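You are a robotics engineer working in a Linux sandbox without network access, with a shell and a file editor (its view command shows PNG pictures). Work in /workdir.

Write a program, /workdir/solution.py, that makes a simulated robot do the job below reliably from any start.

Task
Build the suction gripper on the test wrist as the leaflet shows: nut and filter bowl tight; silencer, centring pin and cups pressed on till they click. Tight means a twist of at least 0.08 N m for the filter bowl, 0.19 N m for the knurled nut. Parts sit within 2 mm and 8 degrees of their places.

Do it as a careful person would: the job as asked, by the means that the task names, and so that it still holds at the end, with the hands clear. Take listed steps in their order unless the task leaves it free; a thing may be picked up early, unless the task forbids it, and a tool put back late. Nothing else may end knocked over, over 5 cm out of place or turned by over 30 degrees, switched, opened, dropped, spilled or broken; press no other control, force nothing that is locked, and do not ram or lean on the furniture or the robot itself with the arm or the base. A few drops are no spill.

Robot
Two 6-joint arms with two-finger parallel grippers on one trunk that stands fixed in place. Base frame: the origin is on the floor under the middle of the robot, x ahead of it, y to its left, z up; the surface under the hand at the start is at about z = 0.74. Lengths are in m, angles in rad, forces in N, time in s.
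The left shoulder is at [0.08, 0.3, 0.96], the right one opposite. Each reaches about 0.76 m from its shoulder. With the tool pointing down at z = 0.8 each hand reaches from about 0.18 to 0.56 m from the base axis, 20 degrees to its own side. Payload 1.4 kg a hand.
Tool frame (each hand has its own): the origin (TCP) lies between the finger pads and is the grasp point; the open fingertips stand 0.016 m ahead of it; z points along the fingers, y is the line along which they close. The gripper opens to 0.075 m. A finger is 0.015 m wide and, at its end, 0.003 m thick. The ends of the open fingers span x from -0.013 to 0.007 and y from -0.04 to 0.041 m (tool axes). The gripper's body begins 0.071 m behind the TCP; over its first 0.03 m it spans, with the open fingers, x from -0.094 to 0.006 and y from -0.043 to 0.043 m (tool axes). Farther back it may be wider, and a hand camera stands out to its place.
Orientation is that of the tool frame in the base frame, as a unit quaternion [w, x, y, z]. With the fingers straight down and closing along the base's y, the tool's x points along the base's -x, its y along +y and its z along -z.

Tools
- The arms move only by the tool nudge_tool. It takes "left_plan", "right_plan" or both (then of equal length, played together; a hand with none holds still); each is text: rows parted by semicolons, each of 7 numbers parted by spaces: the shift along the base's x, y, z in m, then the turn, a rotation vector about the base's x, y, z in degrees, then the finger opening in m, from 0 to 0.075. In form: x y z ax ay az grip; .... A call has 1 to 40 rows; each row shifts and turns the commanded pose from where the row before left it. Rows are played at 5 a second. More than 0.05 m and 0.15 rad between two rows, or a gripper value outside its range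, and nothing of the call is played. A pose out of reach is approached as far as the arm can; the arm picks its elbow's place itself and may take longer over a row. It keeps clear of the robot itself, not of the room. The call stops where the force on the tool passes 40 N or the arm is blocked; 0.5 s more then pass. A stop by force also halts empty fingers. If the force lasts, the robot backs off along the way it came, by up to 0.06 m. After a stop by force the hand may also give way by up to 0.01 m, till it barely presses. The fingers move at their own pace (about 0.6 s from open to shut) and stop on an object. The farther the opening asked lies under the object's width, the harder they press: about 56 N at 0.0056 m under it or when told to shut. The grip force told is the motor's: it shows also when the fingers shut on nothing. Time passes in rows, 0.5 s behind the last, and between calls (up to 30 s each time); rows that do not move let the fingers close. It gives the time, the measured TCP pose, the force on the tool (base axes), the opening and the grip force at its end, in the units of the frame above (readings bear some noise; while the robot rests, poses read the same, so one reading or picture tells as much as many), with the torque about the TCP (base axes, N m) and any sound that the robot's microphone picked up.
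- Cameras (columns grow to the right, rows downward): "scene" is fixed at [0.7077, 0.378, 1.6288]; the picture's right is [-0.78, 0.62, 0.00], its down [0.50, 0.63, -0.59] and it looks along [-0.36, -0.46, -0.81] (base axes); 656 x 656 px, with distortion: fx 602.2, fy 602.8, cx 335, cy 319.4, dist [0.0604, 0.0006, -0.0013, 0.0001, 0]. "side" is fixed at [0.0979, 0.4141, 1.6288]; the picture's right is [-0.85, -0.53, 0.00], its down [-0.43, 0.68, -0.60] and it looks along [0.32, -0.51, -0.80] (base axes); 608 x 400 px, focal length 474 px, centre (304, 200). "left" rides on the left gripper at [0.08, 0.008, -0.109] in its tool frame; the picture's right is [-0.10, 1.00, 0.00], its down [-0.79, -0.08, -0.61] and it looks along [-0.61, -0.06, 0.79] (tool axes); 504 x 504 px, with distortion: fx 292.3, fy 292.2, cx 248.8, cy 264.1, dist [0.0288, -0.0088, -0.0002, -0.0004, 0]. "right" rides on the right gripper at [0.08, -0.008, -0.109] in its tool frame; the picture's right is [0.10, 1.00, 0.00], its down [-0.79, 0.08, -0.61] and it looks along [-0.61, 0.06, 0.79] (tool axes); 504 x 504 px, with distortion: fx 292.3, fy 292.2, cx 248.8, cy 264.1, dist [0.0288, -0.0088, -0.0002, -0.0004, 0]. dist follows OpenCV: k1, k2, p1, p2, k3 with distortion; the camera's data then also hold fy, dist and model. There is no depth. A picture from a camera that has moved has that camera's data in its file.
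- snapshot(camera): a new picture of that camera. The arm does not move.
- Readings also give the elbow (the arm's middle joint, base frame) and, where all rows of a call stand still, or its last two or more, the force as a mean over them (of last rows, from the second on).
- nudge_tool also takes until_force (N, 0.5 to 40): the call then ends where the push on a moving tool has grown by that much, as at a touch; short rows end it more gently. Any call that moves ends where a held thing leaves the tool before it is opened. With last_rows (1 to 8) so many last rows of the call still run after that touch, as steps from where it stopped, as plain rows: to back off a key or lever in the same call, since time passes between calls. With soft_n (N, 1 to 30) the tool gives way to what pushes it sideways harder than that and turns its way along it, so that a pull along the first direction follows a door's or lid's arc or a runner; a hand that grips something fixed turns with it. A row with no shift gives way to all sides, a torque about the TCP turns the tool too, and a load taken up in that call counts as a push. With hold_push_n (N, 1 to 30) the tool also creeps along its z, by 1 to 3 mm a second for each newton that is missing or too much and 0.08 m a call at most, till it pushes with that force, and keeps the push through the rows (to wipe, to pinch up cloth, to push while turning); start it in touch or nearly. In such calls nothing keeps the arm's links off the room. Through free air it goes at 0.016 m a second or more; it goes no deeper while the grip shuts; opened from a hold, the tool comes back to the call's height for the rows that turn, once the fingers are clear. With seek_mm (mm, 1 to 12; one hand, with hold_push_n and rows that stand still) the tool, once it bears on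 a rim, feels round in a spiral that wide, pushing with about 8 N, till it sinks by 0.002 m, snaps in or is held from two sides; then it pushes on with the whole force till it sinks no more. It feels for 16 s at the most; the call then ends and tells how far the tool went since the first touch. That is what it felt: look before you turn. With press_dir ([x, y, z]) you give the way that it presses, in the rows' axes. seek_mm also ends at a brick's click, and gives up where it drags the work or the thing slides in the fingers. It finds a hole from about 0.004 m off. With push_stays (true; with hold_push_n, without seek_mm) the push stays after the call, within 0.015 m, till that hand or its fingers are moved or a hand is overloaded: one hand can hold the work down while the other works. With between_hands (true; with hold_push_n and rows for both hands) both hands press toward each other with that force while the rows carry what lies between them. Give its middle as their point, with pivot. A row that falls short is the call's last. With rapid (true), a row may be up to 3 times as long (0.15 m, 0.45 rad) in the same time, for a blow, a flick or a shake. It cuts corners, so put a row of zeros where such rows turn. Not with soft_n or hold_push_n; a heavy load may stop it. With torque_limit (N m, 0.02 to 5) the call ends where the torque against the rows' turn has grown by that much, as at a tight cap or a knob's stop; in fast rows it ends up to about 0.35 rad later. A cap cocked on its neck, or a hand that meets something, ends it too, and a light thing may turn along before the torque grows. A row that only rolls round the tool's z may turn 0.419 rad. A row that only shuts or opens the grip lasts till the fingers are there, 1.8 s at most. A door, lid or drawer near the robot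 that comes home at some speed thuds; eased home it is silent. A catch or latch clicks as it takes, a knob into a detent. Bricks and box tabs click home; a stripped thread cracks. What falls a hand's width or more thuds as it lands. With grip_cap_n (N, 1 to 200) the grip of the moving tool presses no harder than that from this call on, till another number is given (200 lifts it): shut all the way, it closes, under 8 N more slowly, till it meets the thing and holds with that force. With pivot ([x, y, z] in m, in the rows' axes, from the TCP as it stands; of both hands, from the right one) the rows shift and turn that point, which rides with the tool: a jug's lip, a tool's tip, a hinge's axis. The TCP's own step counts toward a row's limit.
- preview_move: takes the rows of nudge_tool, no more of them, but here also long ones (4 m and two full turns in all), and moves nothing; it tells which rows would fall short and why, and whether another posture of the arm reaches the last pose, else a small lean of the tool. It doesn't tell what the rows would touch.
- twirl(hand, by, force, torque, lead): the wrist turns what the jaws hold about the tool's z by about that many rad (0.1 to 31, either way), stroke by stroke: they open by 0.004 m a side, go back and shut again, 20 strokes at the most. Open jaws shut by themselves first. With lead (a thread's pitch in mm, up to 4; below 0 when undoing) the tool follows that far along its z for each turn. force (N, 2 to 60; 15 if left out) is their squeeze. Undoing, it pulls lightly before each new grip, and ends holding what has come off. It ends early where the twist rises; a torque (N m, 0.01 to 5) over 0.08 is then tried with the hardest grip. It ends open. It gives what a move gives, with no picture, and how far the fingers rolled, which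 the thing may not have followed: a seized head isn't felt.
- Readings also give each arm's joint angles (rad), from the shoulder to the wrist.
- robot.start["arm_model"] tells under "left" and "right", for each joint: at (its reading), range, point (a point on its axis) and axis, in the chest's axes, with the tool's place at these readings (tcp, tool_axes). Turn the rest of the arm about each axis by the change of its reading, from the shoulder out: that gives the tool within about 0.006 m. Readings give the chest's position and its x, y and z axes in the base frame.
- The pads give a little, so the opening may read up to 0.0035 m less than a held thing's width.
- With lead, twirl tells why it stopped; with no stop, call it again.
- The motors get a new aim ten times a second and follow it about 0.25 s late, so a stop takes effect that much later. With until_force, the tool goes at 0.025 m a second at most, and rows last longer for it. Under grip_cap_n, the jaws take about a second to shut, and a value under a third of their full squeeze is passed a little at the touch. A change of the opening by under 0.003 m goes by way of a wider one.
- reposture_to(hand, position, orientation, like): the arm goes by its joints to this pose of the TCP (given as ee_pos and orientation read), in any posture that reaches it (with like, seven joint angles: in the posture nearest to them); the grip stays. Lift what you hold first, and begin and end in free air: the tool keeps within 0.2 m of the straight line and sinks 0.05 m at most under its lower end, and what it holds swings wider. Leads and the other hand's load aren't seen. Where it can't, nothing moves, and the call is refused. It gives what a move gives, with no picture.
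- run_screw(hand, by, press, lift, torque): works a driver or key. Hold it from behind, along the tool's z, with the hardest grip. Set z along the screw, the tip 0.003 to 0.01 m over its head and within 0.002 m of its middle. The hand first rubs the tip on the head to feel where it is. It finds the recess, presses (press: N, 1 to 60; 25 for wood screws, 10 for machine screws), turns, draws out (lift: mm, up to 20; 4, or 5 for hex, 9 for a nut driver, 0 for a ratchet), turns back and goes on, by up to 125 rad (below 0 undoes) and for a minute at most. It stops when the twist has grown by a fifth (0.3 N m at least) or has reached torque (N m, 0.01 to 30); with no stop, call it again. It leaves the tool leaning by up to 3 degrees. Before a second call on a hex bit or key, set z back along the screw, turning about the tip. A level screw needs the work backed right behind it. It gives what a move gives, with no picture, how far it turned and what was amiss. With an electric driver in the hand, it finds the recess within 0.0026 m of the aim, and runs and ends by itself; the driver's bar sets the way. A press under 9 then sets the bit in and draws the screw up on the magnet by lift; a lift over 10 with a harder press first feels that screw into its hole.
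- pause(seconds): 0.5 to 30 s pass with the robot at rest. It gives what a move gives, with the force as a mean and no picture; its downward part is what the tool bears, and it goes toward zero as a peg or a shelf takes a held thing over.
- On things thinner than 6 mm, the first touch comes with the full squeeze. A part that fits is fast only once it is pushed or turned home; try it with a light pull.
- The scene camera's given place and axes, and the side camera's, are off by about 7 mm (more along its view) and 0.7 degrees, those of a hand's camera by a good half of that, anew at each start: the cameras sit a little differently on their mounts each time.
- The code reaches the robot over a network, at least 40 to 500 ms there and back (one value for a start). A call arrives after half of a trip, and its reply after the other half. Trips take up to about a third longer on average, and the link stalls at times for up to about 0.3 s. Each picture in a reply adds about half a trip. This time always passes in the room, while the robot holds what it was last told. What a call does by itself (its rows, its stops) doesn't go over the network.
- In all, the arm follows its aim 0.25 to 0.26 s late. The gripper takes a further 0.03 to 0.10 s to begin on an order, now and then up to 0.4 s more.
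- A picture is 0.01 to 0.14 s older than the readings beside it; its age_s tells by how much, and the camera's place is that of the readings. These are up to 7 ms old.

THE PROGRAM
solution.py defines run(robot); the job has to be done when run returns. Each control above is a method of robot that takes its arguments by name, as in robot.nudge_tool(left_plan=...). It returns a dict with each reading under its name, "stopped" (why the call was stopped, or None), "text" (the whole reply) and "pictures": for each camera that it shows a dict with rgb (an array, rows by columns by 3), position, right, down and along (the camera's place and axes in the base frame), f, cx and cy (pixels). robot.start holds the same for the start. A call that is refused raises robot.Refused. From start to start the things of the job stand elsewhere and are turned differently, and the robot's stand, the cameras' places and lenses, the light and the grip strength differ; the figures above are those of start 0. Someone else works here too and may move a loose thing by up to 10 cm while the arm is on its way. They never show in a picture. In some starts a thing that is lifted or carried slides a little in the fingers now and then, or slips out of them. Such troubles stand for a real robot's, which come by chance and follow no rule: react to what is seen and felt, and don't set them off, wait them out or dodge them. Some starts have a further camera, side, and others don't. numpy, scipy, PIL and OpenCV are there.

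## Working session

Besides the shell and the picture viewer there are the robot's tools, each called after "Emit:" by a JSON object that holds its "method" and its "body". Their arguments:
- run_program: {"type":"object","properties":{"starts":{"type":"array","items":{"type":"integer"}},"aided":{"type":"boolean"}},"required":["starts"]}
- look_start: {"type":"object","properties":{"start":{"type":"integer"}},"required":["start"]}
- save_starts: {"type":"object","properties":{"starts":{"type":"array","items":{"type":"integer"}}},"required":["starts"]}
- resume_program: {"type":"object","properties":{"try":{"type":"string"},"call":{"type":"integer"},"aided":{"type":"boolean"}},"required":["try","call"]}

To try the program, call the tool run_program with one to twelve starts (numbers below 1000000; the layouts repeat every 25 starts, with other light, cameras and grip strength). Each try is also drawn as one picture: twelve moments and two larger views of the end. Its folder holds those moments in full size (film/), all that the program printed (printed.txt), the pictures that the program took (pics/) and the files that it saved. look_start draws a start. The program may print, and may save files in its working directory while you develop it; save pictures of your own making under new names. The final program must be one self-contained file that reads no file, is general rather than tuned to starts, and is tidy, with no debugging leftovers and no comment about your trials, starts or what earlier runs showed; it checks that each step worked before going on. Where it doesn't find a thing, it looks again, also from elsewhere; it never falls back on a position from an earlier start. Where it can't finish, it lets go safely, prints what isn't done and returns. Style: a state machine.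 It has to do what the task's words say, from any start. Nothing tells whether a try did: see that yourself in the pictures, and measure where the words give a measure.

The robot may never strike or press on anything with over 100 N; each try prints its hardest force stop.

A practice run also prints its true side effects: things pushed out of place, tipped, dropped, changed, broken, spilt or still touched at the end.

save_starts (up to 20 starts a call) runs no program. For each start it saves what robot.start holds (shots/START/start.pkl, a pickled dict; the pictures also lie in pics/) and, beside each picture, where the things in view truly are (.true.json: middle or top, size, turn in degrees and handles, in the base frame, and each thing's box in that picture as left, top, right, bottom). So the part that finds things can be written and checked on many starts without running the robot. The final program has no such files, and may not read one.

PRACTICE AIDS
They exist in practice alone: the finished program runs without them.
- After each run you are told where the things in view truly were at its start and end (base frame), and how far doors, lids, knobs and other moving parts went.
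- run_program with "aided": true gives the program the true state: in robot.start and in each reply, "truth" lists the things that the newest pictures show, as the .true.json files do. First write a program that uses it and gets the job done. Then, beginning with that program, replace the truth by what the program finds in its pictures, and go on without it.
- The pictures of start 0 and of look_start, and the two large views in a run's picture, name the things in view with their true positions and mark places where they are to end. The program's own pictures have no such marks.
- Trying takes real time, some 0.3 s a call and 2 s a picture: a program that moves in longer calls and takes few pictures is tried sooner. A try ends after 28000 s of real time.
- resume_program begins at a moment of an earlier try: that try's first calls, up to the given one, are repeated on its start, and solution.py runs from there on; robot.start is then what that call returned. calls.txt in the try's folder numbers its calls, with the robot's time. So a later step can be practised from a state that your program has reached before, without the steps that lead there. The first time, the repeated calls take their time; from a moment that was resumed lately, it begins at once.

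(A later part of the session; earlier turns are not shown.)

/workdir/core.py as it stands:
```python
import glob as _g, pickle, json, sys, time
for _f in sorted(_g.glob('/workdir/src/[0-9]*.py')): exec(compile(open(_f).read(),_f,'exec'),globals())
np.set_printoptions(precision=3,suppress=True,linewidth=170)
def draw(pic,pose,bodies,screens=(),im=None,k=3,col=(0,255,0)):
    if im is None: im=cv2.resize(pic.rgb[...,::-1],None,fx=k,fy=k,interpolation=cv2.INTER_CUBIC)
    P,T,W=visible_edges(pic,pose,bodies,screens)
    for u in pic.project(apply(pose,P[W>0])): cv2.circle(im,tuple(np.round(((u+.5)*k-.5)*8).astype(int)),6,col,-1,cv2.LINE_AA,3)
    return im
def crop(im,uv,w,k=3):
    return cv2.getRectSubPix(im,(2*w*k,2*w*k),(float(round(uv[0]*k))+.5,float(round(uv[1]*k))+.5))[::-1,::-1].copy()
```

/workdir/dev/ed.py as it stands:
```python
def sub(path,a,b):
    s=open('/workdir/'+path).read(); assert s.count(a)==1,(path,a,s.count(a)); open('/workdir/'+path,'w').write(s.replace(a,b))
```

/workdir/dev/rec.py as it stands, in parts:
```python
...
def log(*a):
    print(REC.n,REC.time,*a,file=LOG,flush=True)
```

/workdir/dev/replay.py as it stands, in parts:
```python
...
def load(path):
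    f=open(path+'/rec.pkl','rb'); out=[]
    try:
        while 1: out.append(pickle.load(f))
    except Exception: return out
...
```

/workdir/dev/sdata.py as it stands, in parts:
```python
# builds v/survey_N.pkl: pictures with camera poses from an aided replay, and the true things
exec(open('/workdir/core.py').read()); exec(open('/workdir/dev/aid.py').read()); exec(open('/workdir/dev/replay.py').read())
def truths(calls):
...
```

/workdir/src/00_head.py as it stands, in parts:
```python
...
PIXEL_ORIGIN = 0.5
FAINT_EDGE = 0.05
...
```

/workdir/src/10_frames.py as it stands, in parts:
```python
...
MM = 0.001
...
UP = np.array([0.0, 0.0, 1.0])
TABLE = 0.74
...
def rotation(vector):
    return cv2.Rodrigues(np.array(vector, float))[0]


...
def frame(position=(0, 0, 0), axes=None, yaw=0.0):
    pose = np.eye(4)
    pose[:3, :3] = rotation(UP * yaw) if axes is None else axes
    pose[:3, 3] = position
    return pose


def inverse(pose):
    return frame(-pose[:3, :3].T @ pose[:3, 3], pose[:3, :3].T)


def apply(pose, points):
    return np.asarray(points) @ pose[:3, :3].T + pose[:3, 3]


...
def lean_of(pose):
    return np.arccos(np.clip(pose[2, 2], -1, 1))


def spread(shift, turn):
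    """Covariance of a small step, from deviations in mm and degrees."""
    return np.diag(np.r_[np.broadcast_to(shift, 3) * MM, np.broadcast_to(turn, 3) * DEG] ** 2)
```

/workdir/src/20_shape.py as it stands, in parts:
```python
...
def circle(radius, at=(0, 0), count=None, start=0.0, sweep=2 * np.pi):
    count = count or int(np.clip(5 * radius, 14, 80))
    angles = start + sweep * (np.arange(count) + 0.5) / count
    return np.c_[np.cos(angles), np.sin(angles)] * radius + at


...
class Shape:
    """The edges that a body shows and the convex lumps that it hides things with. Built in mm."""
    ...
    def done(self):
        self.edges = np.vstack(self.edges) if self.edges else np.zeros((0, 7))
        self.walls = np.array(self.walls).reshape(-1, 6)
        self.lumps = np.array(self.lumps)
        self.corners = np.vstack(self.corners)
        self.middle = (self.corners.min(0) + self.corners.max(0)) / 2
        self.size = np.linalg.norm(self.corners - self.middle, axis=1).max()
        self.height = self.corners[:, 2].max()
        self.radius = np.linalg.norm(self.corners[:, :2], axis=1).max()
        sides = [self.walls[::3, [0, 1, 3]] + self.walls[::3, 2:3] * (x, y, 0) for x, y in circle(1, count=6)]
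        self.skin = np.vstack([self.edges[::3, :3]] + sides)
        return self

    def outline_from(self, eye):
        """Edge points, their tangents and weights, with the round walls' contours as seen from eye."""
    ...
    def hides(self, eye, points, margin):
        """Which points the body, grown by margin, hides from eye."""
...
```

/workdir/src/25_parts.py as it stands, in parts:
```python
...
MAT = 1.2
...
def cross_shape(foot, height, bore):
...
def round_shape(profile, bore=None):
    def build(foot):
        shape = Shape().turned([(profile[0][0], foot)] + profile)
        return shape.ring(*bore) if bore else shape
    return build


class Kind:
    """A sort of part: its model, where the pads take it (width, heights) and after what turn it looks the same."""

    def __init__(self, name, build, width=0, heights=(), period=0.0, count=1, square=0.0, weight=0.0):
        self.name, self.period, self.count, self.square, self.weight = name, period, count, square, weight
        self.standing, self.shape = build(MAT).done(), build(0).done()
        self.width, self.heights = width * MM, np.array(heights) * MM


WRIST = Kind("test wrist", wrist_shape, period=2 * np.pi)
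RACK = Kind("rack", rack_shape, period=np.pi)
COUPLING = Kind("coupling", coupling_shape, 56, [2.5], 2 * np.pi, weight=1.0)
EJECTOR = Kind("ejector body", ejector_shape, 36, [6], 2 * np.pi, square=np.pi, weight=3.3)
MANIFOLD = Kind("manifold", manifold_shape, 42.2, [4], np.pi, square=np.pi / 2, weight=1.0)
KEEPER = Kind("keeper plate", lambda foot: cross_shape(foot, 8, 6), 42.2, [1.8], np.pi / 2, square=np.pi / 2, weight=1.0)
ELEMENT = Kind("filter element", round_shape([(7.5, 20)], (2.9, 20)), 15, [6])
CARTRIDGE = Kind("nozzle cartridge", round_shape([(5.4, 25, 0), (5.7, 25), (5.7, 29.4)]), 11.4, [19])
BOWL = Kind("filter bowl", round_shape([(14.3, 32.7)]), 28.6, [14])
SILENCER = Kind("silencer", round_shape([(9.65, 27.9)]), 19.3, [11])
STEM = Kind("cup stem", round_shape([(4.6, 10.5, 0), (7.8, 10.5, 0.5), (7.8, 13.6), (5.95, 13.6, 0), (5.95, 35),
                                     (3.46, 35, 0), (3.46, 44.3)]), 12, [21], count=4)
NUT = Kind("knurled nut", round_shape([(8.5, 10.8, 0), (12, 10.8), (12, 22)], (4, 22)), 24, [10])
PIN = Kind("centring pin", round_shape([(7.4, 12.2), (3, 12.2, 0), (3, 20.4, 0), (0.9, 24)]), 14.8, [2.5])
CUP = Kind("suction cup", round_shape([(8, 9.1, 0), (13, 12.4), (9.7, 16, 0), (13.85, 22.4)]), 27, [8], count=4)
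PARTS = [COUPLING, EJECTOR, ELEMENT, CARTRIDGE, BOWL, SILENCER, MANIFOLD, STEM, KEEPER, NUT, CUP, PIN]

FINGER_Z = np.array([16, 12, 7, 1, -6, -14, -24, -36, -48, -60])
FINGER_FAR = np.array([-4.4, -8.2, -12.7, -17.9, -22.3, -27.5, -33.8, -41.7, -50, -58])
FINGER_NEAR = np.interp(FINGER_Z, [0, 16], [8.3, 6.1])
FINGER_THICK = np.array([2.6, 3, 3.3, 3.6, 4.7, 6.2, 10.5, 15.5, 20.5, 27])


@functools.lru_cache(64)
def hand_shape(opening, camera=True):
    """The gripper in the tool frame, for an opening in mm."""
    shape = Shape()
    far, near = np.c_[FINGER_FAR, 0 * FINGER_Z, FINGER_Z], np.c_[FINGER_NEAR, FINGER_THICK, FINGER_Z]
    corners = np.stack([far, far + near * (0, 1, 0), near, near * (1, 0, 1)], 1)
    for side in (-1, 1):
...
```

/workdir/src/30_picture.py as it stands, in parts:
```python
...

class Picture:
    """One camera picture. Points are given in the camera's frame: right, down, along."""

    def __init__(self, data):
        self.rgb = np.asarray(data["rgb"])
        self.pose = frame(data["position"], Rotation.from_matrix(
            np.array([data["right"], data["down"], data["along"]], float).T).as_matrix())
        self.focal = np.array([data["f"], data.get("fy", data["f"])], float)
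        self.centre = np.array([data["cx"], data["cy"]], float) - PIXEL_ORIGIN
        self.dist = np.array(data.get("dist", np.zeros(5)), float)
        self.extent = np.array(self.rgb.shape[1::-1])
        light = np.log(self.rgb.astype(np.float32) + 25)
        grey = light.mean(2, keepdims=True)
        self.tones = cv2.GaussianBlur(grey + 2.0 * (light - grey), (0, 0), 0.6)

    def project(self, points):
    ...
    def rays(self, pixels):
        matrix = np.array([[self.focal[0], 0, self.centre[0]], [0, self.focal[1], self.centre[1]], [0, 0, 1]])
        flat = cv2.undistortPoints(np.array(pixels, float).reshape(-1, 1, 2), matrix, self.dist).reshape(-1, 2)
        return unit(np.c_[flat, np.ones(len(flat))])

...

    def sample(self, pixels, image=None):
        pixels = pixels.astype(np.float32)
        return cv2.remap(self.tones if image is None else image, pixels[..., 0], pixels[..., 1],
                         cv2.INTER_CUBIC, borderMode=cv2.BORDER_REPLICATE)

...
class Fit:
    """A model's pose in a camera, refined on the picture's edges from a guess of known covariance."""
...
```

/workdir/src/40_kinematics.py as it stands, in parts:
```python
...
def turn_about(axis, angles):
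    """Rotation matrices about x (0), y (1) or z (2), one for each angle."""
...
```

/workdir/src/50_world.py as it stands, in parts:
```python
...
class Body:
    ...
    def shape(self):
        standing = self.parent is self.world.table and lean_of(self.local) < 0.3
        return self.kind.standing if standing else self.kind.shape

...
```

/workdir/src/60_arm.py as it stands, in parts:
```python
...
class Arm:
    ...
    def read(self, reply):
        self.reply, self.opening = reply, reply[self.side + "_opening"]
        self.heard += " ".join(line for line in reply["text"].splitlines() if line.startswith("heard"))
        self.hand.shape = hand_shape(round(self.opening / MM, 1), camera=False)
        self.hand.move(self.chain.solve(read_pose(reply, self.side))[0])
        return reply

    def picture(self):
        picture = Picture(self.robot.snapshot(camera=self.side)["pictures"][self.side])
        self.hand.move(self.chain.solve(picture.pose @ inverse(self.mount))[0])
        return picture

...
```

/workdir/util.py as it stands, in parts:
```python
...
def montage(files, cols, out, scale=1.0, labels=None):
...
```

```bash
cd /workdir && cat > dev/colours.py <<'E'
exec(open('/workdir/core.py').read())
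import glob
from util import *
K={k.name:k for k in PARTS+[WRIST,RACK]}
def silhouette(pic,shape,pose,img=None,val=1):
    img=np.zeros(pic.rgb.shape[:2],np.uint8) if img is None else img
    for c in shape.pieces:
        P=apply(pose,c)
        if P[:,2].min()>.01: cv2.fillConvexPoly(img,cv2.convexHull(np.round(pic.project(P)*8).astype(np.int32)),val,8,3)
    return img
_done=Shape.done
def done(s): s.pieces=s.corners; return _done(s)
Shape.done=done
exec(open('/workdir/src/25_parts.py').read()); K={k.name:k for k in PARTS+[WRIST,RACK]}
def feat(rgb):
    l=np.log(rgb.astype(np.float32)+12); return np.dstack([l.mean(2),l[...,0]-l[...,2],l[...,1]-(l[...,0]+l[...,2])/2])
S={}; M=[]
for f in sorted(glob.glob('v/survey_*.pkl')):
    D=pickle.load(open(f,'rb')); wy=D['things'][0][1][1,3]
    for o in D['pics'][3:]:
        pic=Picture(o['data']); view=inverse(o['cam'])
        uv=np.stack(np.meshgrid(np.arange(504),np.arange(504)),-1).reshape(-1,2); r=pic.rays(uv)@o['cam'][:3,:3].T
        P=(o['cam'][:3,3]+r*((TABLE-o['cam'][2,3])/np.minimum(r[:,2],-1e-3))[:,None]).reshape(504,504,3)
        roi=(P[...,0]>.24)&(P[...,0]<.66)&(P[...,1]<wy+.34)&(P[...,1]>wy-.33)
        hand=np.zeros((504,504),np.uint8)
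        for op,pose in o['hands']:
            if np.linalg.norm(pose[:3,3]-o['cam'][:3,3])<.2: silhouette(pic,hand_shape(round(op*1000),False),view@pose,hand)
        hand=cv2.dilate(hand,np.ones((9,9))); hand[380:]=1
        known=hand.copy()
        for n,pose in D['things'][:2]: silhouette(pic,K[n].standing,view@pose,known)
        free=roi&(known==0); im=pic.rgb.copy(); chk=((uv.sum(1)%2)*255).reshape(504,504,1).astype(np.uint8)
        im=np.where(free[...,None],im,chk); mat=feat(cv2.medianBlur(im,101)); F=feat(pic.rgb)-mat
        allm=known.copy()
        for n,pose in D['things'][2:]:
            s=silhouette(pic,K[n].standing,view@pose); allm|=cv2.dilate(s,np.ones((5,5))); s=(cv2.erode(s,np.ones((3,3)))>0)&free
            if s.sum()>150 and all(v for m,v,*_ in o['seen'] if m==n): S.setdefault(n,[]).append(F[s][np.random.randint(s.sum(),size=100)])
        s=roi&(allm==0); S.setdefault('mat',[]).append(F[s][np.random.randint(s.sum(),size=100)]); M.append(np.percentile(mat[s],[2,50,98],axis=0))
ims=[]
for n,v in S.items():
    m=np.array([np.median(x,0) for x in v]); v=np.vstack(v); print('%-17s'%n,len(m),'med',np.median(m,0).round(2),'sd of med',m.std(0).round(2),'pix 5/95',np.percentile(v,5,0).round(2),np.percentile(v,95,0).round(2))
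    im=np.full((230,500,3),255,np.uint8)
    for L,a,b in v[::2]:
        cv2.circle(im,(int(70+a*70),int(95-L*70)),0,(0,0,0)); cv2.circle(im,(int(320+a*70),int(115-b*140)),0,(160,0,0))
    cv2.drawMarker(im,(70,95),(0,0,255)); cv2.drawMarker(im,(320,115),(0,0,255)); cv2.putText(im,n,(200,15),0,.5,(0,0,255)); ims.append(im)
montage(ims,3,'v/a.png'); M=np.array(M); print('mat abs',np.percentile(M[:,1],[0,5,50,95,100],axis=0).T,'range in pic',np.percentile(M[:,2]-M[:,0],[50,95],axis=0).T)
pickle.dump(S,open('v/colours.pkl','wb'))
E
export OMP_NUM_THREADS=1 OPENBLAS_NUM_THREADS=1; PYTHONPATH=$PYTHONPATH:/workdir python dev/colours.py
```

```text
ejector body      75 med [-0.63  0.02 -0.03] sd of med [0.38 0.08 0.02] pix 5/95 [-1.54 -0.19 -0.09] [0.02 0.82 0.11]
keeper plate      69 med [-0.35  1.45  0.36] sd of med [0.18 0.4  0.16] pix 5/95 [-1.21  0.12 -0.02] [0.03 2.19 0.7 ]
mat               144 med [ 0. -0.  0.] sd of med [0.01 0.   0.  ] pix 5/95 [-0.19 -0.06 -0.01] [0.06 0.03 0.02]
manifold          51 med [ 0.05  0.19 -0.04] sd of med [0.2  0.07 0.01] pix 5/95 [-0.86 -0.05 -0.06] [0.31 0.27 0.01]
coupling          57 med [-0.57  1.47 -0.13] sd of med [0.21 0.43 0.08] pix 5/95 [-1.26  0.15 -0.25] [0.02 1.84 0.07]
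filter element    39 med [ 0.2   0.24 -0.03] sd of med [0.12 0.05 0.01] pix 5/95 [-0.35  0.16 -0.05] [ 0.46  0.34 -0.02]
cup stem          145 med [-0.11  0.05 -0.02] sd of med [0.07 0.05 0.01] pix 5/95 [-0.43 -0.06 -0.05] [0.32 0.22 0.01]
knurled nut       47 med [-0.54  1.15  0.25] sd of med [0.23 0.12 0.04] pix 5/95 [-1.32  0.72  0.1 ] [-0.02  1.71  0.4 ]
suction cup       95 med [-0.26 -0.7   0.08] sd of med [0.14 0.11 0.03] pix 5/95 [-1.04 -1.11 -0.01] [ 0.07 -0.3   0.21]
nozzle cartridge  27 med [-0.61  0.63  0.3 ] sd of med [0.15 0.32 0.03] pix 5/95 [-0.93  0.03  0.15] [-0.1   1.27  0.43]
centring pin      28 med [ 0.21  0.22 -0.03] sd of med [0.1  0.05 0.01] pix 5/95 [-0.19  0.16 -0.05] [ 0.44  0.33 -0.01]
silencer          52 med [-0.82  0.18 -0.05] sd of med [0.14 0.04 0.01] pix 5/95 [-1.37  0.06 -0.07] [-0.58  0.25 -0.02]
filter bowl       49 med [ 0.12  0.1  -0.03] sd of med [0.1  0.04 0.01] pix 5/95 [-0.11  0.02 -0.05] [ 0.29  0.16 -0.01]
mat abs [[ 4.495  4.669  4.924  5.115  5.226]
 [-0.391 -0.326 -0.202 -0.131 -0.107]
 [ 0.02   0.026  0.041  0.072  0.075]] range in pic [[0.266 0.565]
 [0.108 0.334]
 [0.03  0.107]]
```

View /workdir/v/a.png

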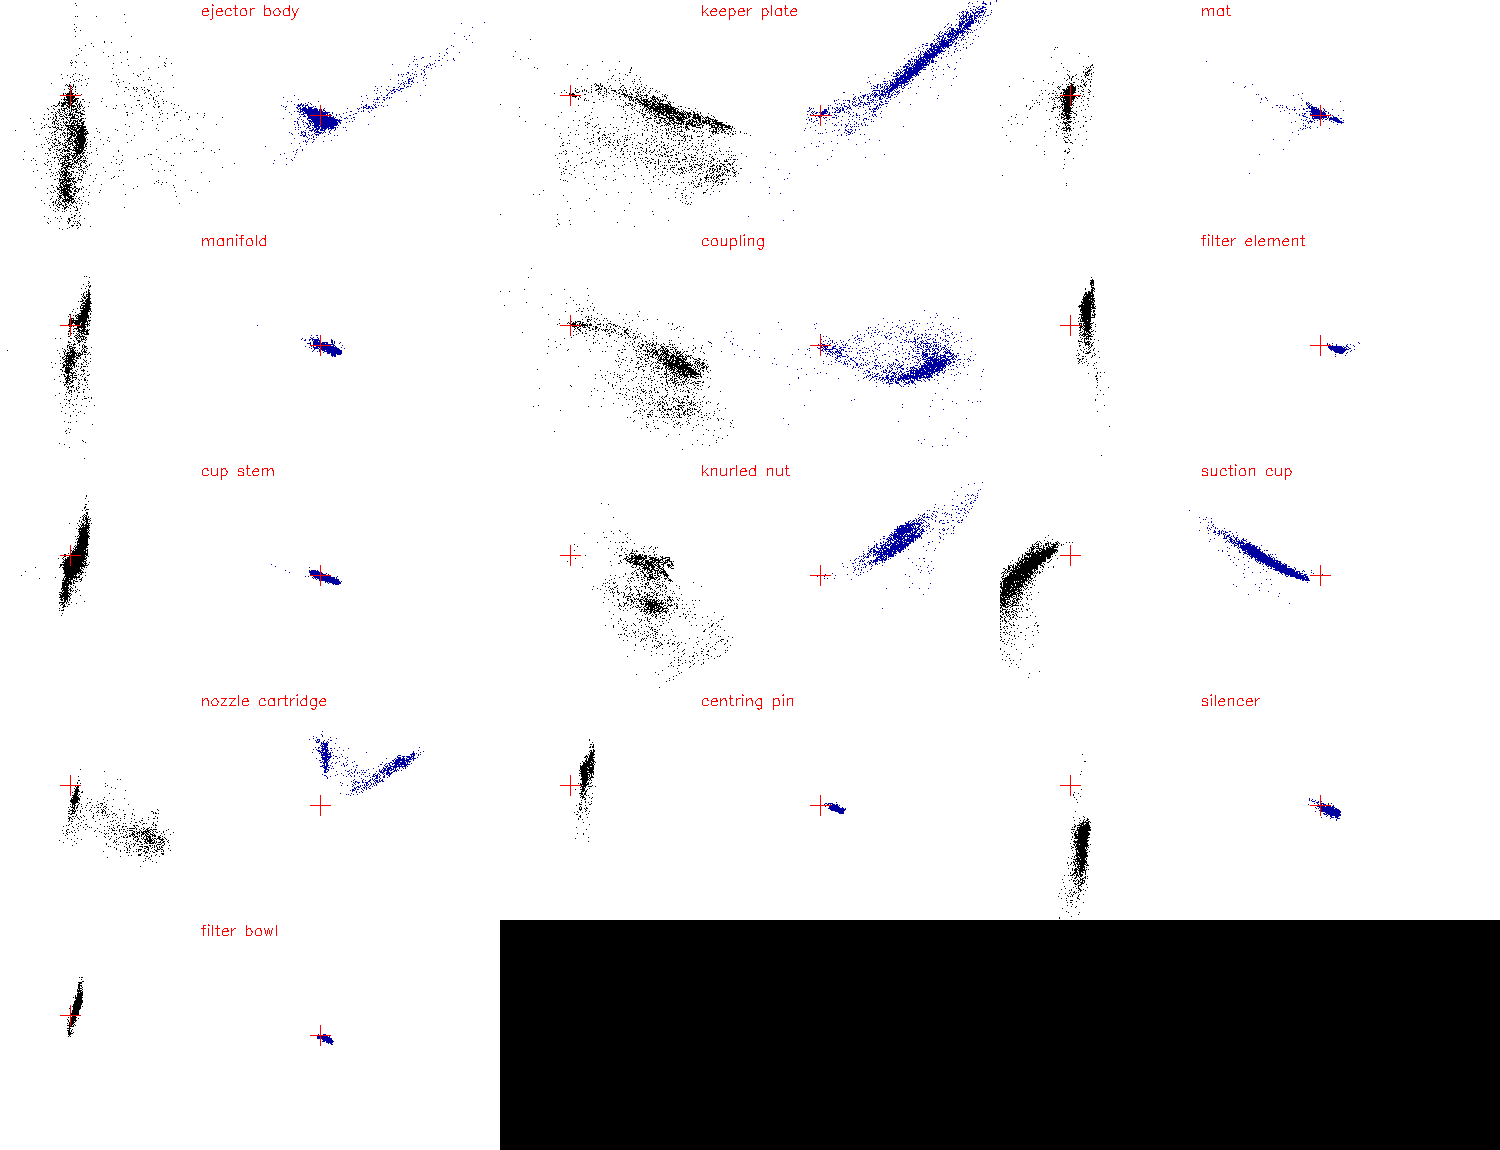

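```bash
cd /workdir && python - <<'E'
import sys; sys.path.insert(0,'dev')
from ed import sub
sub('src/20_shape.py','''        self.corners = np.vstack(self.corners)
''','''        self.pieces, self.corners = self.corners, np.vstack(self.corners)
''')
sub('src/30_picture.py','''    def sample(self, pixels, image=None):''','''    def silhouette(self, bodies, grow=0):
        """The pixels that bodies (shape, pose in the camera) cover."""
        mask = np.zeros(self.rgb.shape[:2], np.uint8)
        for shape, pose in bodies:
            for points in (apply(pose, piece) for piece in shape.pieces):
                if points[:, 2].min() > 0.005:
                    cv2.fillConvexPoly(mask, cv2.convexHull(np.int32(self.project(points) * 8)), 1, shift=3)
        return cv2.dilate(mask, disc(grow)) > 0

    def sample(self, pixels, image=None):''')
sub('src/30_picture.py','''class Picture:''','''def disc(radius):
    return cv2.getStructuringElement(cv2.MORPH_ELLIPSE, (2 * radius + 1,) * 2)


class Picture:''')
E
cat > dev/fg.py <<'E'
exec(open('/workdir/core.py').read()); sys.path.insert(0,'/workdir')
import glob
from util import *
from scipy import ndimage
K={k.name:k for k in PARTS+[WRIST,RACK]}
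def feat(rgb):
    l=np.log(rgb.astype(np.float32)+12); return np.dstack([l.mean(2),l[...,0]-l[...,2],l[...,1]-(l[...,0]+l[...,2])/2])
ims=[]; NS=[]
for f in sorted(glob.glob('v/survey_*.pkl')):
    D=pickle.load(open(f,'rb')); wy=D['things'][0][1][1,3]
    for o in D['pics'][int(sys.argv[1]):][:1]:
        pic=Picture(o['data']); view=inverse(o['cam'])
        uv=np.stack(np.meshgrid(np.arange(504),np.arange(504)),-1).reshape(-1,2); r=pic.rays(uv)@o['cam'][:3,:3].T
        P=(o['cam'][:3,3]+r*((TABLE-o['cam'][2,3])/np.minimum(r[:,2],-1e-3))[:,None]).reshape(504,504,3)
        roi=(P[...,0]>.2)&(P[...,0]<.75)&(P[...,1]<wy+.42)&(P[...,1]>wy-.4)
        known=pic.silhouette([(hand_shape(round(op*1000),False),view@pose) for op,pose in o['hands']],6)|pic.silhouette([(K[n].standing,view@pose) for n,pose in D['things'][:2]],3)
        free=roi&~known; chk=((uv.sum(1)%2)*255).reshape(504,504,1).astype(np.uint8)
        A=cv2.GaussianBlur(feat(pic.rgb),(0,0),1.0); g=np.median(A[free],0); like=free&(np.abs(A-g)<(.5,.13,.05)).all(2)
        mat=feat(cv2.medianBlur(np.where(like[...,None],pic.rgb,chk),101)); F=A-np.clip(mat,g-(.5,.13,.05),g+(.5,.13,.05))
        G=np.sqrt(sum(cv2.Sobel(A,cv2.CV_32F,*q)**2 for q in((1,0),(0,1))).sum(2))/8
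        ns=np.median(G[free]); NS.append(ns)
        fg=(G>max(.022,4*ns))|(F[...,1]>.075)|(F[...,1]<-.25)|(F[...,0]<-.7)|(F[...,2]>.12)
        fg=cv2.morphologyEx(np.uint8(fg&free),cv2.MORPH_CLOSE,disc(2)); fg=cv2.morphologyEx(fg,cv2.MORPH_OPEN,disc(2))
        im=pic.rgb[...,::-1].copy(); im[~free]//=2
        cv2.drawContours(im,cv2.findContours(fg,cv2.RETR_LIST,cv2.CHAIN_APPROX_NONE)[0],-1,(255,0,255),1)
        ims.append(im[::-1,::-1][120:].copy())
montage(ims,3,'v/a.png'); print(np.array(NS).round(4))
E
export OMP_NUM_THREADS=1 OPENBLAS_NUM_THREADS=1; python dev/fg.py 13
```

```text
[0.007 0.004 0.004 0.004 0.006 0.004 0.004 0.005 0.004 0.005 0.005 0.005]
```

View /workdir/v/a.png

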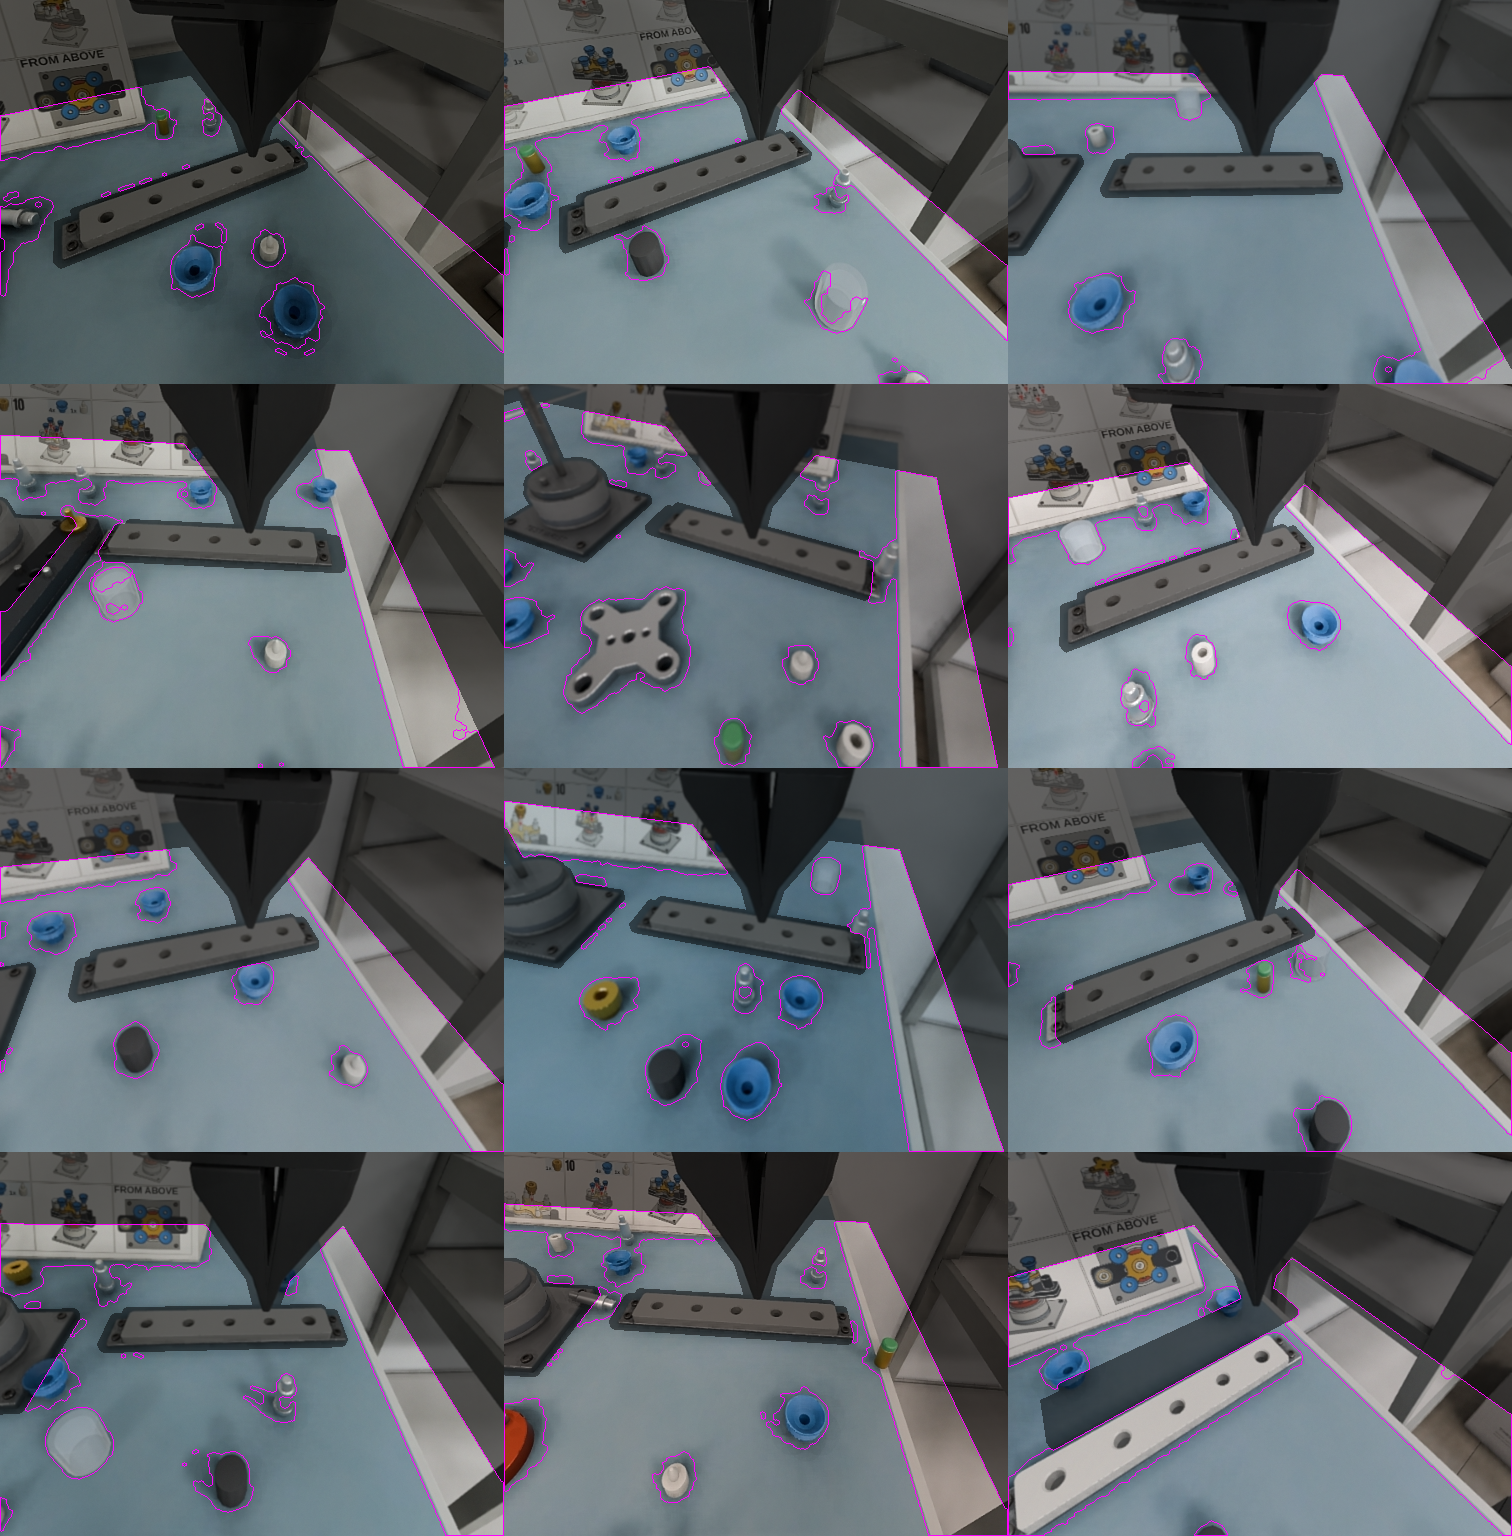

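```bash
cd /workdir && cat > src/35_search.py <<'E'
# ---------------------------------------------------------------- searching a picture

def colours(picture, mat):
    """Masks of the parts' colours, judged against the colour of the mat."""
    light = cv2.GaussianBlur(np.log(picture.rgb.astype(np.float32) + 12), (0, 0), 1.0)
    light -= np.median(light[mat], axis=0) if mat.sum() > 500 else np.median(light, axis=(0, 1))
    red, green, blue = np.moveaxis(light, 2, 0)
    bright, warm, greenish = light.mean(2), red - blue, green - (red + blue) / 2
    plain = (warm > -0.25) & (warm < 0.5) & (np.abs(greenish) < 0.12)
    return {"red": (warm > 0.4) & (greenish < 0.04), "brass": (warm > 0.4) & (greenish > 0.1 * warm),
            "green": (warm > -0.25) & (warm < 0.45) & (greenish > 0.14), "blue": warm < -0.28,
            "black": plain & (bright < -0.4), "white": plain & (warm > 0.08) & (bright > -0.25),
            "clear": plain & (bright > -0.3), "steel": plain}


class Template:
    """The edges to look for when a thing rests in some way, about the point that has its telling colour."""

    def __init__(self, kind, rest):
        self.kind, self.rest = kind, rest
        shape, self.mark = kind.standing if rest[2, 2] > 0.9 else kind.shape, apply(rest, kind.mark)
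        self.period = kind.period if rest[2, 2] > 0.9 else 2 * np.pi
        eye = apply(inverse(rest), self.mark + (-0.17 * (not self.period), 0, 0.23 + bool(self.period)))
        points, tangents, weights = shape.outline_from(eye)
        keep = np.flatnonzero((weights > 0.5) & ~shape.hides(eye, points, -0.15 * MM))
        keep = keep[np.linspace(0, len(keep) - 1, min(len(keep), 60)).astype(int)]
        self.points = np.float32(apply(rest, points[keep]) - self.mark)
        self.tangents = np.float32(tangents[keep] @ rest[:3, :3].T)
        self.reach = np.linalg.norm(self.points[:, :2], axis=1).max()
        self.coarse = self.reach > 0.035


template_of = functools.lru_cache(None)(lambda kind, k: Template(kind, kind.rests[k]))


class Search:
    """Proposes poses on the table for things, in the part of a picture that known things leave unexplained."""

    def __init__(self, picture, view, screens, region):
        self.picture, self.view, self.region = picture, view, region
        self.free = ~picture.silhouette(screens, 2)
        gx, gy = (cv2.Sobel(picture.tones, cv2.CV_32F, *order) / 8 for order in ((1, 0), (0, 1)))
        xx, xy, yy = (gx * gx).sum(2), (gx * gy).sum(2), (gy * gy).sum(2)
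        edges = np.dstack([xx - yy, 2 * xy]) * (self.free / (xx + yy + FAINT_EDGE ** 2))[..., None].astype(np.float32)
        self.edges = [cv2.GaussianBlur(edges, (0, 0), blur) for blur in (0.8, 2.0)]
        spread_out = cv2.GaussianBlur(np.dstack([edges, np.linalg.norm(edges, axis=2)]), (0, 0), 7)
        self.busy = spread_out[..., 2] - np.linalg.norm(spread_out[..., :2], axis=2) > 0.012
        self.pixels = np.stack(np.meshgrid(*map(np.arange, picture.extent)), -1)[::2, ::2]
        self.rays = (picture.rays(self.pixels) @ view[:3, :3]).reshape(*self.pixels.shape[:2], 3)
        self.eye = inverse(view)[:3, 3]
        self.colours = colours(picture, self.free & cv2.resize(np.uint8(self.spots(0.0)[1]), picture.extent).view(bool))

    def spots(self, height):
        """Where every other pixel's ray comes down to the height, and whether that is in the region."""
        lengths = (height - self.eye[2]) / np.minimum(self.rays[..., 2], -1e-3)
        spots = self.eye + self.rays * lengths[..., None]
        return spots, (lengths < 0.62) & (spots[..., :2] > self.region[0]).all(-1) & (spots[..., :2] < self.region[1]).all(-1)

    def scores(self, template, spots, yaws):
        axes = np.float32(self.view[:3, :3] @ turn_about(2, yaws).reshape(-1, 3, 3)).swapaxes(1, 2)
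        points = np.float32(apply(self.view, spots))[:, None] + template.points @ axes
        pixels = self.picture.project(points)
        x, y = np.moveaxis(self.picture.project(points + MM * template.tangents @ axes) - pixels, 2, 0)
        edges = cv2.remap(self.edges[template.coarse], np.float32(pixels), None, cv2.INTER_LINEAR)
        match = (edges[..., 0] * (y * y - x * x) - edges[..., 1] * 2 * x * y) / (x * x + y * y + 1e-9)
        return np.maximum(match, -0.2).mean(1)

    def propose(self, template, most=4):
        """The best poses, each with its score."""
        spots, inside = self.spots(template.mark[2])
        seeds = inside & (self.colours[template.kind.colour] & self.free & self.busy)[::2, ::2]
        if template.coarse:
            seeds[1::2], seeds[:, 1::2] = False, False
        spots = spots[seeds][::seeds.sum() // 20000 + 1]
        if not len(spots):
            return []
        if template.period:
            turns = np.arange(0, template.period, (5 if template.coarse else 3) * MM / template.reach)
            scores = np.array([self.scores(template, spots, yaw) for yaw in turns])
            yaws, scores = turns[scores.argmax(0)], scores.max(0)
        else:
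            yaws = np.arctan2(*(spots - self.eye).T[1::-1])
            scores = self.scores(template, spots, yaws)
        found = []
        while len(found) < most and scores.max() > 0.1:
            k = scores.argmax()
            found.append((scores[k], frame(spots[k], yaw=yaws[k]) @ frame(-template.mark) @ template.rest))
            scores[np.linalg.norm(spots - spots[k], axis=1) < 0.012] = 0
        return found
E
python - <<'E'
import sys; sys.path.insert(0,'dev')
from ed import sub
s=open('src/25_parts.py').read()
a=s.index('class Kind:'); b=s.index('PARTS = [')
s=s[:a]+'''class Kind:
    """A sort of thing: its model, a point of telling colour, where the pads take it (width, heights), after what turn
    it looks the same, after what turn it can be gripped again and the poses in which it may rest."""

    def __init__(self, name, build, colour, mark, width=0, heights=(), period=0.0, count=1, square=0.0, weight=0.0):
        self.name, self.period, self.count, self.square, self.weight = name, period, count, square, weight
        self.standing, self.shape = build(MAT).done(), build(0).done()
        self.colour, self.mark = colour, np.array(mark) * MM
        self.width, self.heights = width * MM, np.array(heights) * MM
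        self.rests = [np.eye(4)] + ([] if period else [lying(self.shape)])


def lying(shape):
    """The pose in which a round part lies on its side."""
    profile = np.c_[np.linalg.norm(shape.corners[:, :2], axis=1), shape.corners[:, 2]]
    sides = ConvexHull(np.vstack([profile, profile * (-1, 1)])).equations
    out, up, depth = sides[np.argmax((sides[:, 0] > 0.5) * (sides @ (0, shape.middle[2], 1) + 1))]
    return frame(-UP * depth, rotation((0, np.arctan2(out, -up), 0)))


WRIST = Kind("test wrist", wrist_shape, "steel", (0, 0, 55), period=2 * np.pi)
RACK = Kind("rack", rack_shape, "steel", (0, 0, 15), period=np.pi)
COUPLING = Kind("coupling", coupling_shape, "red", (0, 10, 12), 56, [2.5], 2 * np.pi, weight=1.0)
EJECTOR = Kind("ejector body", ejector_shape, "brass", (-56, 0, 27.5), 36, [6], 2 * np.pi, square=np.pi, weight=3.3)
MANIFOLD = Kind("manifold", manifold_shape, "black", (0, 0, 12), 42.2, [4], np.pi, square=np.pi / 2, weight=1.0)
KEEPER = Kind("keeper plate", lambda foot: cross_shape(foot, 8, 6), "brass", (0, 0, 8), 42.2, [1.8], np.pi / 2,
              square=np.pi / 2, weight=1.0)
ELEMENT = Kind("filter element", round_shape([(7.5, 20)], (2.9, 20)), "white", (0, 0, 9), 15, [6])
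CARTRIDGE = Kind("nozzle cartridge", round_shape([(5.4, 25, 0), (5.7, 25), (5.7, 29.4)]), "green", (0, 0, 27.5), 11.4, [19])
BOWL = Kind("filter bowl", round_shape([(14.3, 32.7)]), "clear", (0, 0, 16), 28.6, [14])
SILENCER = Kind("silencer", round_shape([(9.65, 27.9)]), "black", (0, 0, 14), 19.3, [11])
STEM = Kind("cup stem", round_shape([(4.6, 10.5, 0), (7.8, 10.5, 0.5), (7.8, 13.6), (5.95, 13.6, 0), (5.95, 35),
                                     (3.46, 35, 0), (3.46, 44.3)]), "steel", (0, 0, 22), 12, [21], count=4)
NUT = Kind("knurled nut", round_shape([(8.5, 10.8, 0), (12, 10.8), (12, 22)], (4, 22)), "brass", (0, 0, 11), 24, [10])
PIN = Kind("centring pin", round_shape([(7.4, 12.2), (3, 12.2, 0), (3, 20.4, 0), (0.9, 24)]), "white", (0, 0, 9), 14.8, [2.5])
CUP = Kind("suction cup", round_shape([(8, 9.1, 0), (13, 12.4), (9.7, 16, 0), (13.85, 22.4)]), "blue", (0, 0, 14), 27, [8],
           count=4)
'''+s[b:]
open('src/25_parts.py','w').write(s)
s=open('src/30_picture.py').read()
s=s.replace('''        self.focal = np.array([data["f"], data.get("fy", data["f"])], float)
        self.centre = np.array([data["cx"], data["cy"]], float) - PIXEL_ORIGIN
        self.dist = np.array(data.get("dist", np.zeros(5)), float)
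''','''        self.focal = np.float32([data["f"], data.get("fy", data["f"])])
        self.centre = np.float32([data["cx"], data["cy"]]) - PIXEL_ORIGIN
        self.dist = np.float32(data.get("dist", np.zeros(5)))
''')
open('src/30_picture.py','w').write(s)
E
cat > dev/sbench.py <<'E'
exec(open('/workdir/core.py').read()); sys.path.insert(0,'/workdir')
import glob
K={k.name:k for k in PARTS+[WRIST,RACK]}
for k in PARTS:
    if len(k.rests)>1 and len(sys.argv)<2: print(k.name,np.degrees(lean_of(k.rests[1])).round(),apply(k.rests[1],k.shape.middle))
out=[]; tm={}
for f in sorted(glob.glob('v/survey_*.pkl'))[int(sys.argv[1])::2]:
    D=pickle.load(open(f,'rb')); wy=D['things'][0][1][1,3]
    for o in D['pics'][3:]:
        pic=Picture(o['data']); view=inverse(o['cam'])@frame(UP*D['things'][0][1][2,3])
        scr=[(hand_shape(round(op*1000),False),inverse(o['cam'])@pose) for op,pose in o['hands']]+[(K[n].standing,inverse(o['cam'])@pose) for n,pose in D['things'][:2]]
        t=time.time(); S=Search(pic,view,scr,np.array([(.2,wy-.4),(.72,wy+.42)])); tm['init']=tm.get('init',0)+time.time()-t
        for k in PARTS:
            t=time.time(); pr=S.propose(template_of(k,0),6); t1=time.time()
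            for rank,(sc,pose) in enumerate(pr):
                fit=Fit(pic,[(k.standing,np.eye(4))],view@pose,spread((3,3,1),(.5,.5,5)),scr,widths=(3,2,1.3,1,.8))
                out.append(dict(f=f,n=o['n'],kind=k.name,rank=rank,score=sc,support=fit.support,count=fit.count,pose=o['cam']@fit.pose,dist=np.linalg.norm(fit.pose[:3,3]),px=pic.project(apply(fit.pose,k.shape.middle))))
            tm[k.name]=tm.get(k.name,0)+t1-t; tm['fit']=tm.get('fit',0)+time.time()-t1
print({k:round(v/72,2) for k,v in tm.items()})
pickle.dump(out,open('v/sb%s.pkl'%sys.argv[1],'wb'))
E
export OMP_NUM_THREADS=1 OPENBLAS_NUM_THREADS=1; time (python dev/sbench.py 0 & python dev/sbench.py 1; wait)
```

```text
Traceback (most recent call last):
  File "/workdir/dev/sbench.py", line 14, in <module>
    t=time.time(); pr=S.propose(template_of(k,0),6); t1=time.time()
                      ~~~~~~~~~^^^^^^^^^^^^^^^^^^^^
  File "/workdir/src/35_search.py", line 79, in propose
    scores = np.array([self.scores(template, spots, yaw) for yaw in turns])
                       ~~~~~~~~~~~^^^^^^^^^^^^^^^^^^^^^^
  File "/workdir/src/35_search.py", line 64, in scores
    edges = cv2.remap(self.edges[template.coarse], np.float32(pixels), None, cv2.INTER_LINEAR)
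                      ~~~~~~~~~~^^^^^^^^^^^^^^^^^
TypeError: list indices must be integers or slices, not numpy.bool
Traceback (most recent call last):
  File "/workdir/dev/sbench.py", line 14, in <module>
    t=time.time(); pr=S.propose(template_of(k,0),6); t1=time.time()
                      ~~~~~~~~~^^^^^^^^^^^^^^^^^^^^
  File "/workdir/src/35_search.py", line 79, in propose
    scores = np.array([self.scores(template, spots, yaw) for yaw in turns])
                       ~~~~~~~~~~~^^^^^^^^^^^^^^^^^^^^^^
  File "/workdir/src/35_search.py", line 64, in scores
    edges = cv2.remap(self.edges[template.coarse], np.float32(pixels), None, cv2.INTER_LINEAR)
                      ~~~~~~~~~~^^^^^^^^^^^^^^^^^
TypeError: list indices must be integers or slices, not numpy.bool

real	0m1.861s
user	0m2.551s
sys	0m0.411s
```

```bash
cd /workdir && sed -i 's/self.coarse = self.reach > 0.035/self.coarse = int(self.reach > 0.035)/' src/35_search.py && cat > dev/seval.py <<'E'
import pickle,numpy as np,collections
np.set_printoptions(precision=2,suppress=True,linewidth=170)
O=pickle.load(open('v/sb0.pkl','rb'))+pickle.load(open('v/sb1.pkl','rb'))
TH={f:pickle.load(open(f,'rb'))['things'][2:] for f in {o['f'] for o in O}}
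for f in TH:
    C=[o for o in O if o['f']==f and o['kind']=='suction cup' and o['support']>.5]
    for o in sorted(C,key=lambda o:-o['support']):
        if sum(n=='suction cup' for n,_ in TH[f])<4 and all(np.linalg.norm(p[:2,3]-o['pose'][:2,3])>.02 for n,p in TH[f]): TH[f].append(('suction cup',o['pose']))
for o in O:
    i=np.argmin([np.linalg.norm(p[:2,3]-o['pose'][:2,3]) for n,p in TH[o['f']]]); n,p=TH[o['f']][i]; d=np.linalg.norm(p[:2,3]-o['pose'][:2,3])
    o['id']=i; o['on']=n if d<.05 else '-'; o['tag']='true' if n==o['kind'] and d<.006 else 'conf' if d<(.08 if 'ejec' in n else .05 if n in('manifold','keeper plate','coupling') else .028) else 'false'
    o['dyaw']=np.degrees(np.arctan2(*(p[:2,:2].T@o['pose'][:2,0])[::-1]))
if __name__=='__main__':
  for k in dict.fromkeys(o['kind'] for o in O):
    X=[o for o in O if o['kind']==k and o['count']>=30]; g=lambda t,q:np.array([o[q] for o in X if o['tag']==t] or [0])
    best=np.sort([max([o['support'] for o in X if o['f']==f and o['tag']=='true' and o['id']==i],default=0) for f in TH for i,(n,p) in enumerate(TH[f]) if n==k])
    print('%-16s n %3d sup'%(k,len(g('true','score'))),np.percentile(g('true','support'),[5,25,50]),'score',np.percentile(g('true','score'),[5,50]),'rank>1 %d'%(g('true','rank')>1).sum(),'best',best[:3],'| false',np.sort(g('false','support'))[::-1][[0,min(4,len(g('false','score'))-1)]],'conf',np.sort(g('conf','support'))[::-1][:2])
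E
export OMP_NUM_THREADS=1 OPENBLAS_NUM_THREADS=1; time (python dev/sbench.py 0 & python dev/sbench.py 1 >/dev/null; wait); python dev/seval.py
```

```text
{'init': 0.18, 'coupling': 0.14, 'fit': 3.0, 'ejector body': 0.47, 'filter element': 0.06, 'nozzle cartridge': 0.01, 'filter bowl': 0.28, 'silencer': 0.04, 'manifold': 0.2, 'cup stem': 0.28, 'keeper plate': 0.05, 'knurled nut': 0.02, 'suction cup': 0.02, 'centring pin': 0.06}
coupling         n 213 sup [0.26 0.41 0.5 ] score [0.22 0.37] rank>1 115 best [0.53 0.58 0.64] | false [0.41 0.36] conf [0.37 0.32]
ejector body     n  41 sup [0.36 0.57 0.65] score [0.16 0.32] rank>1 5 best [0.5  0.62 0.62] | false [0.37 0.32] conf [0.46 0.44]
filter element   n  47 sup [0.62 0.68 0.74] score [0.38 0.65] rank>1 3 best [0.68 0.74 0.76] | false [0.61 0.47] conf [0.54 0.53]
filter bowl      n  41 sup [0.42 0.51 0.58] score [0.27 0.47] rank>1 2 best [0.46 0.47 0.56] | false [0.51 0.47] conf [0.4  0.39]
silencer         n  53 sup [0.59 0.71 0.76] score [0.35 0.75] rank>1 3 best [0.71 0.73 0.76] | false [0.67 0.52] conf [0.53 0.5 ]
manifold         n  26 sup [0.54 0.61 0.65] score [0.24 0.41] rank>1 1 best [0.57 0.58 0.64] | false [0.33 0.29] conf [0.44 0.43]
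cup stem         n 133 sup [0.43 0.48 0.54] score [0.24 0.37] rank>1 40 best [0.   0.45 0.45] | false [0.4  0.37] conf [0.36 0.35]
keeper plate     n  62 sup [0.29 0.46 0.61] score [0.24 0.46] rank>1 1 best [0.4  0.46 0.56] | false [0.35 0.31] conf [0.34 0.33]
knurled nut      n  47 sup [0.44 0.59 0.66] score [0.5  0.75] rank>1 0 best [0.65 0.66 0.67] | false [0.45 0.4 ] conf [0.45 0.45]
centring pin     n  34 sup [0.49 0.58 0.61] score [0.27 0.5 ] rank>1 2 best [0.5  0.55 0.58] | false [0.5  0.46] conf [0.63 0.57]
suction cup      n 184 sup [0.43 0.5  0.56] score [0.28 0.63] rank>1 33 best [0.49 0.51 0.52] | false [0.47 0.4 ] conf [0.6 0.5]
nozzle cartridge n  40 sup [0.54 0.65 0.71] score [0.48 0.66] rank>1 0 best [0.58 0.65 0.67] | false [0.16 0.16] conf [0.6]
real	6m6.022s
user	10m3.247s
sys	0m11.001s
```

```bash
cd /workdir && cat > dev/sshow.py <<'E'
exec(open('/workdir/core.py').read()); sys.path.insert(0,'/workdir'); sys.path.insert(0,'dev')
from seval import *
from util import *
K={k.name:k for k in PARTS}; DD={}
def show(L,out='v/a.png',cols=10):
    ims=[]
    for o in L:
        D=DD.get(o['f']) or DD.setdefault(o['f'],pickle.load(open(o['f'],'rb'))); p=[p for p in D['pics'] if p['n']==o['n']][0]; pic=Picture(p['data'])
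        im=crop(draw(pic,inverse(p['cam'])@o['pose'],[(K[o['kind']].standing,np.eye(4))],k=2),o['px'],37,2)
        cv2.putText(im,'%s %s %.2f'%(o['kind'].split()[-1][:5],o['tag'][0],o['support']),(2,12),0,.45,(0,0,255),1); cv2.putText(im,'%s/%d %.2f %d'%(o['f'][9:-4],o['n'],o['score'],o['count']),(2,142),0,.45,(0,0,255),1); ims.append(im)
    montage(ims,cols,out)
if __name__=='__main__':
    bad=sorted([o for o in O if o['tag']!='true' and o['count']>=30],key=lambda o:-o['support'])[:50]
    weak=[]
    for f in TH:
        for i,(n,p) in enumerate(TH[f]):
            X=[o for o in O if o['f']==f and o['tag']=='true' and o['id']==i and o['count']>=30]
            if X: weak.append(max(X,key=lambda o:o['support']))
            else: print('never',f,n,p[:3,3])
    show(bad+sorted(weak,key=lambda o:o['support'])[:20])
E
export OMP_NUM_THREADS=1 OPENBLAS_NUM_THREADS=1; python dev/sshow.py
```

```text
never v/survey_20.pkl cup stem [ 0.53 -0.32  0.74]
```

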